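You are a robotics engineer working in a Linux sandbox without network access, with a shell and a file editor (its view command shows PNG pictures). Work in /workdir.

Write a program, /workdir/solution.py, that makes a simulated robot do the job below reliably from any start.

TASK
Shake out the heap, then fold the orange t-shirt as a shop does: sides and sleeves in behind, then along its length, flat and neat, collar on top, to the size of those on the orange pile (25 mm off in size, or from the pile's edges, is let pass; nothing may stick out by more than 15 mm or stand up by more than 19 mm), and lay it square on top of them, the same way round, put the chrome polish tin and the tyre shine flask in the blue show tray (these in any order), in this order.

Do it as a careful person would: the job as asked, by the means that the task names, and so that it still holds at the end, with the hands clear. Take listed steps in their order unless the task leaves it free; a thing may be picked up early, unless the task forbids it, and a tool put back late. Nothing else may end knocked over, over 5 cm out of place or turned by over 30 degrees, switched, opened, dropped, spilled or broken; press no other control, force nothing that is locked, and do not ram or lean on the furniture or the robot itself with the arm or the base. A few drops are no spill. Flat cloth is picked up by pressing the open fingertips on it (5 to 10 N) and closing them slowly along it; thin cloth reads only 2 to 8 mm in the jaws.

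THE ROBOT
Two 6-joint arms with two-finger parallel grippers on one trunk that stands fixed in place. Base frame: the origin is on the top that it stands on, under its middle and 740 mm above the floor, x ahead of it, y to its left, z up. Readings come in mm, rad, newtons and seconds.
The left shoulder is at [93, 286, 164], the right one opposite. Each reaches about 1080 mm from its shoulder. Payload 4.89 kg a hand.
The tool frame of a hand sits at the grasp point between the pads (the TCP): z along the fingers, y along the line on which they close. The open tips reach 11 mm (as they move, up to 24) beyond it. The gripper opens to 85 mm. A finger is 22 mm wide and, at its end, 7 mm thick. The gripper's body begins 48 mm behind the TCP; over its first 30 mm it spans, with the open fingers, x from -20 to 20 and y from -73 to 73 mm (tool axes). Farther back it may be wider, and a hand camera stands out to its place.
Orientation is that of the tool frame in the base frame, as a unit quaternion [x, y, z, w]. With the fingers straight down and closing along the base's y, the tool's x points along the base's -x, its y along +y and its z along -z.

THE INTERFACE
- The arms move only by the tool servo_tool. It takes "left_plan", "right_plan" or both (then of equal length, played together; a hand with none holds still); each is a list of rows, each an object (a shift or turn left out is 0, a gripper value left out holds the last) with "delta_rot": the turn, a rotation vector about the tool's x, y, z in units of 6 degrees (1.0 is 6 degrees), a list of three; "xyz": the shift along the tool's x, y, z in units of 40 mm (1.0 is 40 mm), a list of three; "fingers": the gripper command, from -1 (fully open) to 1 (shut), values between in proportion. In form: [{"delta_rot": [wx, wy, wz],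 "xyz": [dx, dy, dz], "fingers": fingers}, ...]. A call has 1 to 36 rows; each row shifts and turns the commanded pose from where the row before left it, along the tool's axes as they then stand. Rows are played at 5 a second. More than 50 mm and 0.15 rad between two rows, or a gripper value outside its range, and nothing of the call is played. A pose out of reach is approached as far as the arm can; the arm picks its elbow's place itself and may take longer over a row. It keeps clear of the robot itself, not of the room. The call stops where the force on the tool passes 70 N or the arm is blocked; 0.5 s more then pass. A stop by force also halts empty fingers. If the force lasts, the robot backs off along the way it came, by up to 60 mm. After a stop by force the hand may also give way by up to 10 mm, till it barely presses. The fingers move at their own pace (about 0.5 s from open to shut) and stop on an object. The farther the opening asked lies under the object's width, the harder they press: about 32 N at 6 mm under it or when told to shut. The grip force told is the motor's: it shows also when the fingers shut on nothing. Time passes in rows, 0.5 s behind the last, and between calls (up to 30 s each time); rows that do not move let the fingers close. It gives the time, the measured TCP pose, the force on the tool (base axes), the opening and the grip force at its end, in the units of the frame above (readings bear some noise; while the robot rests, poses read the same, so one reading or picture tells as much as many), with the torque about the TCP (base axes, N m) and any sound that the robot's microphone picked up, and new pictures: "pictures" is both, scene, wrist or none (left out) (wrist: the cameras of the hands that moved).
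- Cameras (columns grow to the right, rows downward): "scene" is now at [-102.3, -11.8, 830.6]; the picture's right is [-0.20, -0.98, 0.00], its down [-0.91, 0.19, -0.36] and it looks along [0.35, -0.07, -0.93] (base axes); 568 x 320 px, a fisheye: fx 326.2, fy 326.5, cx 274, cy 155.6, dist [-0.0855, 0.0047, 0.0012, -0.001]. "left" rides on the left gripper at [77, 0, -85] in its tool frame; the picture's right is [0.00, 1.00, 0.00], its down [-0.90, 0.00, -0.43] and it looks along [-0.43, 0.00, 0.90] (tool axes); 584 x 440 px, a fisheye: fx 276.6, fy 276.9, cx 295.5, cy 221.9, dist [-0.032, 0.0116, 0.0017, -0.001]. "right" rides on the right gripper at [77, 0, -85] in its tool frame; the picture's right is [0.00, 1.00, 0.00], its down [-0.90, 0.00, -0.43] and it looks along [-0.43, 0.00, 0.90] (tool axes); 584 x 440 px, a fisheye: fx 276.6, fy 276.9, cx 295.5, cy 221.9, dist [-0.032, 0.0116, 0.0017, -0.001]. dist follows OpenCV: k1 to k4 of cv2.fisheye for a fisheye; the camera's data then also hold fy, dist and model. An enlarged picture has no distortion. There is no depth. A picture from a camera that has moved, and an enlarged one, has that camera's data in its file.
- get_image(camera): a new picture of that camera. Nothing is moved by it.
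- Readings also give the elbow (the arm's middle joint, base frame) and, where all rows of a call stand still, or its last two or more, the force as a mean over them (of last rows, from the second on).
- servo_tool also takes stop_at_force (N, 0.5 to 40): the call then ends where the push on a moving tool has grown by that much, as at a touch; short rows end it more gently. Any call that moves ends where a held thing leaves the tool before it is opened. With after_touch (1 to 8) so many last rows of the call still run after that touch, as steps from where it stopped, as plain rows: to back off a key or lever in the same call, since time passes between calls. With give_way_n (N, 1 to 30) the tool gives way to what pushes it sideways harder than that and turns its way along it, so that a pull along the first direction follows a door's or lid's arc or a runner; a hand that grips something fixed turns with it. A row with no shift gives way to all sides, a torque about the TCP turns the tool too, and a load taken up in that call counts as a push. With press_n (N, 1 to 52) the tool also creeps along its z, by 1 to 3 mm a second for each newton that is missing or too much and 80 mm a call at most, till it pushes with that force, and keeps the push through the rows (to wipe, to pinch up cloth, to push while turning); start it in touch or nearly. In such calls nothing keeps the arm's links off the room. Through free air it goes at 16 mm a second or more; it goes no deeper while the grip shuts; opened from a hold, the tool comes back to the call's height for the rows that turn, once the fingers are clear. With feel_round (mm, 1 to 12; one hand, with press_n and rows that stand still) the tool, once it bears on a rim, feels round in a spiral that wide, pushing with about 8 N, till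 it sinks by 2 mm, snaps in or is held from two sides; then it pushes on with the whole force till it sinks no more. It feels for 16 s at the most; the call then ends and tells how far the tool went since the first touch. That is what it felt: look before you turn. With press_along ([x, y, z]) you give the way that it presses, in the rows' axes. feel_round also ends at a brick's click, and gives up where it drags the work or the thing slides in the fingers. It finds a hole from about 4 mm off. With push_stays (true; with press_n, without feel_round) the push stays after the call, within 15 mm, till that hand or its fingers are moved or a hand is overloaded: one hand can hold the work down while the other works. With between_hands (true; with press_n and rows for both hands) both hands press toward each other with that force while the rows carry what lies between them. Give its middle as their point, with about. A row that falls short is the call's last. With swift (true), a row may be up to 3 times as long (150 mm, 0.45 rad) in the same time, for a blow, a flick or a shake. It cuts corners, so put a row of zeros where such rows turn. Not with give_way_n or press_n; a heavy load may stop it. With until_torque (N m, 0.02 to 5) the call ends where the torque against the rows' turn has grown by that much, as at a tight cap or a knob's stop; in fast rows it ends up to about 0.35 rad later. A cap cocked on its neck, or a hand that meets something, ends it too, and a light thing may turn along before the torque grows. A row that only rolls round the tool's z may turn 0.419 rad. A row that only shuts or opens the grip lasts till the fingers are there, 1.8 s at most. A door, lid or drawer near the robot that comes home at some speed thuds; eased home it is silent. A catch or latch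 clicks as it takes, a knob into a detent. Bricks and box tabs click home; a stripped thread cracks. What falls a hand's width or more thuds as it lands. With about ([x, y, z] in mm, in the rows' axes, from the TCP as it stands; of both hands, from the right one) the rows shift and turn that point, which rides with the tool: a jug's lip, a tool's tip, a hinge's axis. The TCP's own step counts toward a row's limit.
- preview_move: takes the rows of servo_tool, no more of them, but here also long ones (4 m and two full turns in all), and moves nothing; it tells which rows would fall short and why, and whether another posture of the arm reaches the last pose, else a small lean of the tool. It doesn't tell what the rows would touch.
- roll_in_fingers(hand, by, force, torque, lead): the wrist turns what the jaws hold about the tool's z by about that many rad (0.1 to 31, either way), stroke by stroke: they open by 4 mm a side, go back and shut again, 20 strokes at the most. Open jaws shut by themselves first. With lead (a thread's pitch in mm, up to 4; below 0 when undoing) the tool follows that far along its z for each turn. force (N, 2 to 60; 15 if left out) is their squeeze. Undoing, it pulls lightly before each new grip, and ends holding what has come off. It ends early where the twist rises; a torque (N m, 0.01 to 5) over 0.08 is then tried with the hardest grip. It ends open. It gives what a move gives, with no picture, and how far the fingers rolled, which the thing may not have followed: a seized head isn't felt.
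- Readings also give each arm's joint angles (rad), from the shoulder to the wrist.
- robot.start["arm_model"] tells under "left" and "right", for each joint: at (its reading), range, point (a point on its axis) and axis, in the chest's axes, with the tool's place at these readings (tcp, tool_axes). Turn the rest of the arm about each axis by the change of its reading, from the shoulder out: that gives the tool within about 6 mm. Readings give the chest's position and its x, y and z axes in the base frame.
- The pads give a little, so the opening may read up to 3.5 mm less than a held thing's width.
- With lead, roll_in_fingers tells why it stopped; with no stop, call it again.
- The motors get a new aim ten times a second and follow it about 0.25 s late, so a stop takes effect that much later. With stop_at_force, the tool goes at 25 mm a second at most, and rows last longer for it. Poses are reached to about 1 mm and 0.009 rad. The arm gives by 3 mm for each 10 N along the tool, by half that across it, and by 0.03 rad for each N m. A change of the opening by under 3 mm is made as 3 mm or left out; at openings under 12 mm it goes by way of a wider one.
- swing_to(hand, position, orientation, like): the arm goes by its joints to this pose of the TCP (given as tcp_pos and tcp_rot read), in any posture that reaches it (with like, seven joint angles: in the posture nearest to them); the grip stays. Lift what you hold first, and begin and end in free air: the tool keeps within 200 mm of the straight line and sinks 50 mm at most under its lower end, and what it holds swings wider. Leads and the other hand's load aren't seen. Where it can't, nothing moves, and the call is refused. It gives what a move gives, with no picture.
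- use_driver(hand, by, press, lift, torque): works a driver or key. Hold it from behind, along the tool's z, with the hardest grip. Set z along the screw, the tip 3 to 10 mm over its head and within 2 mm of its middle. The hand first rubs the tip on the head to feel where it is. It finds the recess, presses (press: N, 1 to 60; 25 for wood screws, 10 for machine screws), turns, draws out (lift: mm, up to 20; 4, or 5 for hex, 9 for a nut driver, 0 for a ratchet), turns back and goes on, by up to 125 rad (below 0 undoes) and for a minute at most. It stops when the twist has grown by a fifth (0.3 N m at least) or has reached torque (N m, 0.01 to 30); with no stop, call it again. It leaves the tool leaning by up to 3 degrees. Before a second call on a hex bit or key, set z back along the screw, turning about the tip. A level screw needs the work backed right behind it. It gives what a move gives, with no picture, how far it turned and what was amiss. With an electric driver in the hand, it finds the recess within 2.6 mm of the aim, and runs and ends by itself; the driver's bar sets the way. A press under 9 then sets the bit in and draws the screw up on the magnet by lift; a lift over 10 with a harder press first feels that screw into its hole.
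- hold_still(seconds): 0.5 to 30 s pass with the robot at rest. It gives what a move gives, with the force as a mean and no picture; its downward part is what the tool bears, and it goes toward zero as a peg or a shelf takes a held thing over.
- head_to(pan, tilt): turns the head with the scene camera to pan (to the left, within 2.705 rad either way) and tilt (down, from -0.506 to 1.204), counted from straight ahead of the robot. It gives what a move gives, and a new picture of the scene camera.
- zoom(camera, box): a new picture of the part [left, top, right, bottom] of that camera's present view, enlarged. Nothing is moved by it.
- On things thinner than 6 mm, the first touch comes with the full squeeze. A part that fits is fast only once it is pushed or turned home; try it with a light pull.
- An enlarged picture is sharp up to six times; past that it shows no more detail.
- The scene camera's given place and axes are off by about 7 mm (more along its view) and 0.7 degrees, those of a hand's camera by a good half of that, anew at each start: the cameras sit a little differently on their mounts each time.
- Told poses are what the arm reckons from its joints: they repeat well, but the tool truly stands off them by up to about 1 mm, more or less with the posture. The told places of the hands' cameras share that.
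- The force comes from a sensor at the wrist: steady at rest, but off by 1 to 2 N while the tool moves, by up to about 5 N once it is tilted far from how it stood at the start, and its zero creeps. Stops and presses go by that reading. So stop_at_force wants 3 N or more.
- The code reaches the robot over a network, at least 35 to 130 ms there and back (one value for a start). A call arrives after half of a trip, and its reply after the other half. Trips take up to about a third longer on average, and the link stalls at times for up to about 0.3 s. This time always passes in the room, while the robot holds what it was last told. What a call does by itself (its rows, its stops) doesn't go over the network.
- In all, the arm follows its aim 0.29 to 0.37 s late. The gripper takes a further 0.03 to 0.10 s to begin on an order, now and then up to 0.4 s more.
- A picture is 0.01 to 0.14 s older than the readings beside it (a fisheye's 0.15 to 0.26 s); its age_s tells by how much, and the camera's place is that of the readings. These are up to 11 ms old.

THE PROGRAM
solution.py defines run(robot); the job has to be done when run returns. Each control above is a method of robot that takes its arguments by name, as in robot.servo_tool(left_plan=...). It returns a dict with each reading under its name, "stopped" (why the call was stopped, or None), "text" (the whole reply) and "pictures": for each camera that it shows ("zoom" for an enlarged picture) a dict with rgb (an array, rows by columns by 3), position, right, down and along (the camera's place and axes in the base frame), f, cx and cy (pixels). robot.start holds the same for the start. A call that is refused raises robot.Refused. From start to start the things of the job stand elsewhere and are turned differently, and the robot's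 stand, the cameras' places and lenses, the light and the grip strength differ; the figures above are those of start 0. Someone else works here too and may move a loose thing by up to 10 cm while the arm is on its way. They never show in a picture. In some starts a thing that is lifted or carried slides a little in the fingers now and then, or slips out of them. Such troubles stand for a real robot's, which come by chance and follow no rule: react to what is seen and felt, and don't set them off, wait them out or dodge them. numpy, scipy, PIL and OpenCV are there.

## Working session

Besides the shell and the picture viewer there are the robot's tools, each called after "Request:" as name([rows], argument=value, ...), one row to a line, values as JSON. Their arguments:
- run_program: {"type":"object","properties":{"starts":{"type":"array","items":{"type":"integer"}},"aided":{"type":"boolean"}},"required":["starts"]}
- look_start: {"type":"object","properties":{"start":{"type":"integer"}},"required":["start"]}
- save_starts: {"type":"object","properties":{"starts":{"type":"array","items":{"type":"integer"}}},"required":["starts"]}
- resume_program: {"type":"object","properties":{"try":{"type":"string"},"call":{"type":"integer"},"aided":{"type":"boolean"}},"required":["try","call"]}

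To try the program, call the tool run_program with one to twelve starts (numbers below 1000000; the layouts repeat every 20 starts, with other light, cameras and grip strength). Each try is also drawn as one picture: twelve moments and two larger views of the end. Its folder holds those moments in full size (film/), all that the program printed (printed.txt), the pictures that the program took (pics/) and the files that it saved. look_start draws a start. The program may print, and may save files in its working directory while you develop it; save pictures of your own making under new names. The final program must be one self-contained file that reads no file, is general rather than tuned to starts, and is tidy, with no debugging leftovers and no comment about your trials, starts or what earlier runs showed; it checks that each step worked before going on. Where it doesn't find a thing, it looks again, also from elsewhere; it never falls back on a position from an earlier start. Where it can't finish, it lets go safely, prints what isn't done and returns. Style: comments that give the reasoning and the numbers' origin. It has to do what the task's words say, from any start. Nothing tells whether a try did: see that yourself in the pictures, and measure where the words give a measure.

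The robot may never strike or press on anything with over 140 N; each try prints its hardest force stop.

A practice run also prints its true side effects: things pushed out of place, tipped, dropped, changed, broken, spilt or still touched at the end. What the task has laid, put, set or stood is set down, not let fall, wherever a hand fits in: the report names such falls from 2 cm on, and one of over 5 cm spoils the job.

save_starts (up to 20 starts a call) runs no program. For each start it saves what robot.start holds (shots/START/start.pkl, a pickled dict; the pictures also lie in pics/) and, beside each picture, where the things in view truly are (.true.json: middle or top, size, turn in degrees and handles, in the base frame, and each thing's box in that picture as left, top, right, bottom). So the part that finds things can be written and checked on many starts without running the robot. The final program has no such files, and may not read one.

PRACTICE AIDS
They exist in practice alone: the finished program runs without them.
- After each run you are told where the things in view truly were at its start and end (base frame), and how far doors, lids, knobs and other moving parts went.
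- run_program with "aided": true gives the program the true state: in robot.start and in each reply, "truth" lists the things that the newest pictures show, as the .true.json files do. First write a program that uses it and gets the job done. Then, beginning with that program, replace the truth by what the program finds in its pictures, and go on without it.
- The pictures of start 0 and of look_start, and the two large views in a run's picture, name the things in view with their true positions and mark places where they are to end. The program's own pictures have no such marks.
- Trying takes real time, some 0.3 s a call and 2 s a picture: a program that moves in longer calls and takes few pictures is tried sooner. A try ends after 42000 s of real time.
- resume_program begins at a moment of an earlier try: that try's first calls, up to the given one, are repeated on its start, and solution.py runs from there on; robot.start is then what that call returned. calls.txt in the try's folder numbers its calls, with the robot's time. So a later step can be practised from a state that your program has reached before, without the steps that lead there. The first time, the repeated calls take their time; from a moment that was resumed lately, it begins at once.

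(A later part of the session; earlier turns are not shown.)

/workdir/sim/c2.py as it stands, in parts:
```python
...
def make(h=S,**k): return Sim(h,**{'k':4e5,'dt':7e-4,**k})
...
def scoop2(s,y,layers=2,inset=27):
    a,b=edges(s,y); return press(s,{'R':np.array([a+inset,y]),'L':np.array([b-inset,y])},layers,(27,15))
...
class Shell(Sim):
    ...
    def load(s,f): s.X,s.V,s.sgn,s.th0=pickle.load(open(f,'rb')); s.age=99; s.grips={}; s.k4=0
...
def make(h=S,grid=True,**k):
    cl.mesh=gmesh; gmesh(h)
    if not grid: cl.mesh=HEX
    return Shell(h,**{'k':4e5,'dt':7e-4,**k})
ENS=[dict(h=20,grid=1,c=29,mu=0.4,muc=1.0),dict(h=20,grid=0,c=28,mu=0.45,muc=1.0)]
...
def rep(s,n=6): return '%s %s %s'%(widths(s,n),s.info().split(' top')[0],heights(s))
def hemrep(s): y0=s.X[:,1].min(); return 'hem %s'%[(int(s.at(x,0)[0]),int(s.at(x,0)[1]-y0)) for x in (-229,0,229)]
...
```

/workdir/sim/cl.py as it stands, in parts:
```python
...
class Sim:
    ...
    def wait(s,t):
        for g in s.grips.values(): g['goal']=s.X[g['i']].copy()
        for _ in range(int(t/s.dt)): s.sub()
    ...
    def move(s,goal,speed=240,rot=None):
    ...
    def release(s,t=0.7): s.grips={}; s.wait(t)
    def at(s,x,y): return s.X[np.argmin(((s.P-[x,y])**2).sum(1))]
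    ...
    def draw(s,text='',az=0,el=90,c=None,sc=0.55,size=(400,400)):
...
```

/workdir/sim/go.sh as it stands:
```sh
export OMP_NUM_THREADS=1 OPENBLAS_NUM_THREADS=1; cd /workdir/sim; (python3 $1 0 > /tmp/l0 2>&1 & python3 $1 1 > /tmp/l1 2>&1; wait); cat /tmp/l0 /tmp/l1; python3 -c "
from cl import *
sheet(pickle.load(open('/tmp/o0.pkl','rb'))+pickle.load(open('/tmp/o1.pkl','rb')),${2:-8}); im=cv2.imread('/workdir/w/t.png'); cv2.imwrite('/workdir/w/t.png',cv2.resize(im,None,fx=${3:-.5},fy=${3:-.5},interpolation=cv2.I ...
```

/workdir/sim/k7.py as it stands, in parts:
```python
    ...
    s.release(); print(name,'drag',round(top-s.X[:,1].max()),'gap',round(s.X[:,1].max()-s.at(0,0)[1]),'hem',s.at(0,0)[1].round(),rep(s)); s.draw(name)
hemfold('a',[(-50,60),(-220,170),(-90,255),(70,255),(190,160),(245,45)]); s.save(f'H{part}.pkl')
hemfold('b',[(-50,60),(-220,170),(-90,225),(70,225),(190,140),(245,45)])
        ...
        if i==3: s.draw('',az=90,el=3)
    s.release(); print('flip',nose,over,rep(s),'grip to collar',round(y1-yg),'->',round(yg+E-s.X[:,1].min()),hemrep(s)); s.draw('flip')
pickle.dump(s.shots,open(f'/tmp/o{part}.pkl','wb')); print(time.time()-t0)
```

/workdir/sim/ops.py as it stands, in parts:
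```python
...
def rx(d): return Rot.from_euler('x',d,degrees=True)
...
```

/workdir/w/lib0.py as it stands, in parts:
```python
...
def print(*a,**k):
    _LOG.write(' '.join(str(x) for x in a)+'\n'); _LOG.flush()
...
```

View /workdir/w/t.png

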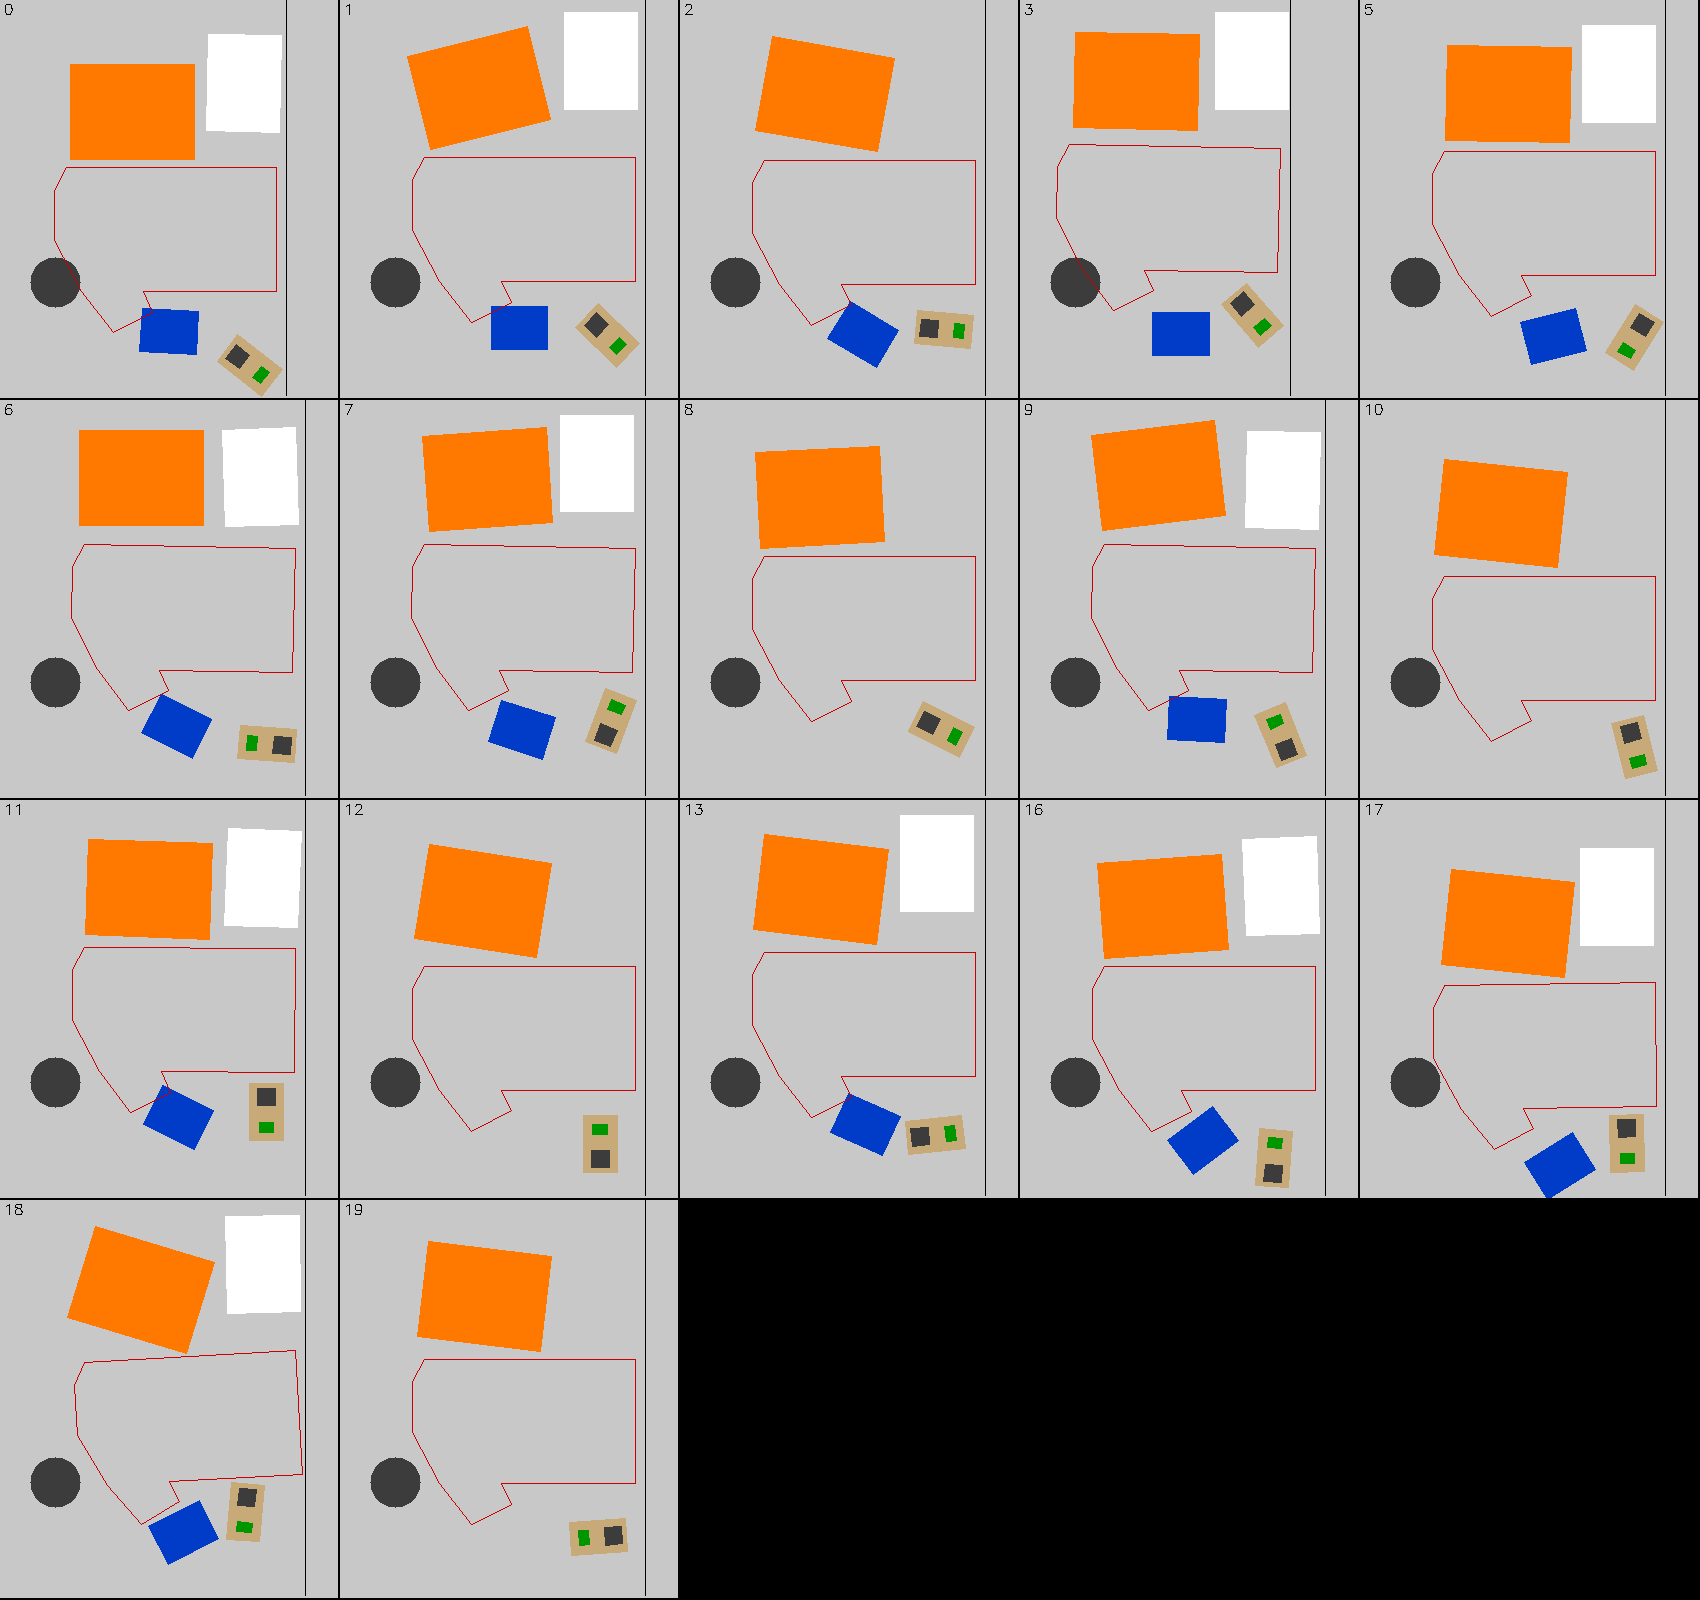

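```bash
cd /workdir && cat > sim/k8.py <<'E'
from c2 import *
import sys
part=int(sys.argv[1]); t0=time.time(); s=make(**ENS[part])
# model frame: collar at +y at the start, travel towards -y
for name,thmax,cg in (('145',145,115),('185',185,115),('185c',185,95)):
    s.load(f'H{part}.pkl'); y0,y1=s.X[:,1].min(),s.X[:,1].max(); yg=y1-cg
    print('gap',round(y1-s.at(0,0)[1]),'len',round(y1-y0))
    g=scoop2(s,yg,4); t=yg-y0; E=-420
    st=[(-20,110,18),(-90,t+30,45),(-130,t+110,90),(-150,t+110,thmax),(E+t-25,t+65,min(thmax,160)),(E+t-25,t-10,145),(E+90,90,150),(E,25,160),(E,3,180)]
    for i,(y,z,th) in enumerate(st):
        if i==3:
            for a in np.linspace(90,thmax,7)[1:]: s.move({h:g[h]+Y*y+Z*(z+.1*(a%2)) for h in g},rot=rx(a)); s.wait(0.25)
        else: s.move({h:g[h]+Y*y+Z*z for h in g},rot=rx(th))
        if i in (2,3,5,7): s.draw('',az=90,el=8)
    s.release(); print('flip',name,rep(s),'grip to collar',cg,'->',round(yg+E-s.X[:,1].min()),hemrep(s)); s.draw('flip')
pickle.dump(s.shots,open(f'/tmp/o{part}.pkl','wb')); print(time.time()-t0)
E
bash sim/go.sh k8.py 5 0.6; sed -n 1,200p sim/cl.py | grep -n -A22 'def move'
```

```text
gap 57 len 357
flip 145 [214, 307, 303, 299, 292, 287] 309x342 h50/90/max 21/36/43 grip to collar 115 -> 126 hem [(-45, 41), (-141, 38), (-169, 34)]
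gap 57 len 357
flip 185 [223, 299, 291, 287, 283, 280] 299x344 h50/90/max 15/29/36 grip to collar 115 -> 134 hem [(-68, 32), (-151, 38), (-173, 36)]
gap 57 len 357
flip 185c [218, 297, 296, 290, 285, 281] 303x336 h50/90/max 21/30/37 grip to collar 95 -> 93 hem [(-55, 49), (-143, 49), (-167, 54)]
29.292059421539307
gap 59 len 357
flip 145 [223, 304, 298, 297, 294, 292] 303x347 h50/90/max 17/35/43 grip to collar 115 -> 122 hem [(-70, 35), (-140, 37), (-200, 40)]
gap 59 len 357
flip 185 [224, 302, 290, 291, 292, 292] 304x334 h50/90/max 24/33/41 grip to collar 115 -> 115 hem [(-67, 50), (-136, 42), (-196, 51)]
gap 59 len 357
flip 185c [213, 298, 303, 303, 299, 295] 303x347 h50/90/max 19/35/42 grip to collar 95 -> 98 hem [(-66, 64), (-131, 43), (-194, 42)]
33.354297399520874
93:    def move(s,goal,speed=240,rot=None):
94-        p0={h:s.grips[h]['p'].copy() for h in goal}; R0={h:s.grips[h]['R'] for h in goal}
95-        n=max(1,int(max(max(np.linalg.norm(np.array(goal[h])-p0[h]) for h in goal)/speed,0.15)/s.dt)); A={}
96-        for h in goal:
97-            g=s.grips[h]; R1=R0[h] if rot is None else (rot[h] if isinstance(rot,dict) else rot); w=(R1*R0[h].inv()).as_rotvec()
98-            A[h]=(Rot.from_rotvec(np.outer(np.arange(1,n+1)/n,w))*R0[h]).as_matrix(); g['R']=R1
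99-        for k in range(n):
100-            for h in goal:
101-                g=s.grips[h]; g['p']=p0[h]+(np.array(goal[h])-p0[h])*(k+1)/n; g['goal']=g['p']+g['loc']@A[h][k].T
102-            s.sub()
103-    def release(s,t=0.7): s.grips={}; s.wait(t)
104-    def at(s,x,y): return s.X[np.argmin(((s.P-[x,y])**2).sum(1))]
105-    def save(s,f): pickle.dump((s.X,s.V,s.sgn),open(f,'wb'))
106-    def load(s,f): s.X,s.V,s.sgn=pickle.load(open(f,'rb')); s.age=99; s.grips={}
107-    def draw(s,text='',az=0,el=90,c=None,sc=0.55,size=(400,400)):
108-        az,el=np.radians([az,el]); f=np.array([-np.sin(az)*np.cos(el),np.cos(az)*np.cos(el),-np.sin(el)]); r=np.array([np.cos(az),np.sin(az),0]); d=np.cross(f,r)
109-        c=(s.X.max(0)+s.X.min(0))/2 if c is None else np.array(c,float); im=np.full((size[1],size[0],3),150,np.uint8)
110-        pr=lambda X:(np.stack([(X-c)@r*sc+size[0]/2,(X-c)@d*sc+size[1]/2],-1)*16).astype(np.int32)
111-        for (x0,x1,y0,y1,top) in s.boxes: cv2.polylines(im,[pr(np.array([[x0,y0,top],[x1,y0,top],[x1,y1,top],[x0,y1,top]],float))],True,(0,0,0),1,cv2.LINE_AA,4)
112-        Q=pr(s.X); t=s.X[s.T]; N=cross(t[:,1]-t[:,0],t[:,2]-t[:,0]); N/=np.linalg.norm(N,axis=1)[:,None]
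113-        a,b=s.P[s.T[:,1]]-s.P[s.T[:,0]],s.P[s.T[:,2]]-s.P[s.T[:,0]]; N*=np.sign(a[:,0]*b[:,1]-a[:,1]*b[:,0])[:,None]; Lt=-f+0.6*r-0.5*d; Lt/=np.linalg.norm(Lt)
114-        for j in np.argsort(-(t.mean(1)@f)):
115-            front=N[j]@f<0; col=np.array([40,120,250] if front else [230,150,60.])
```

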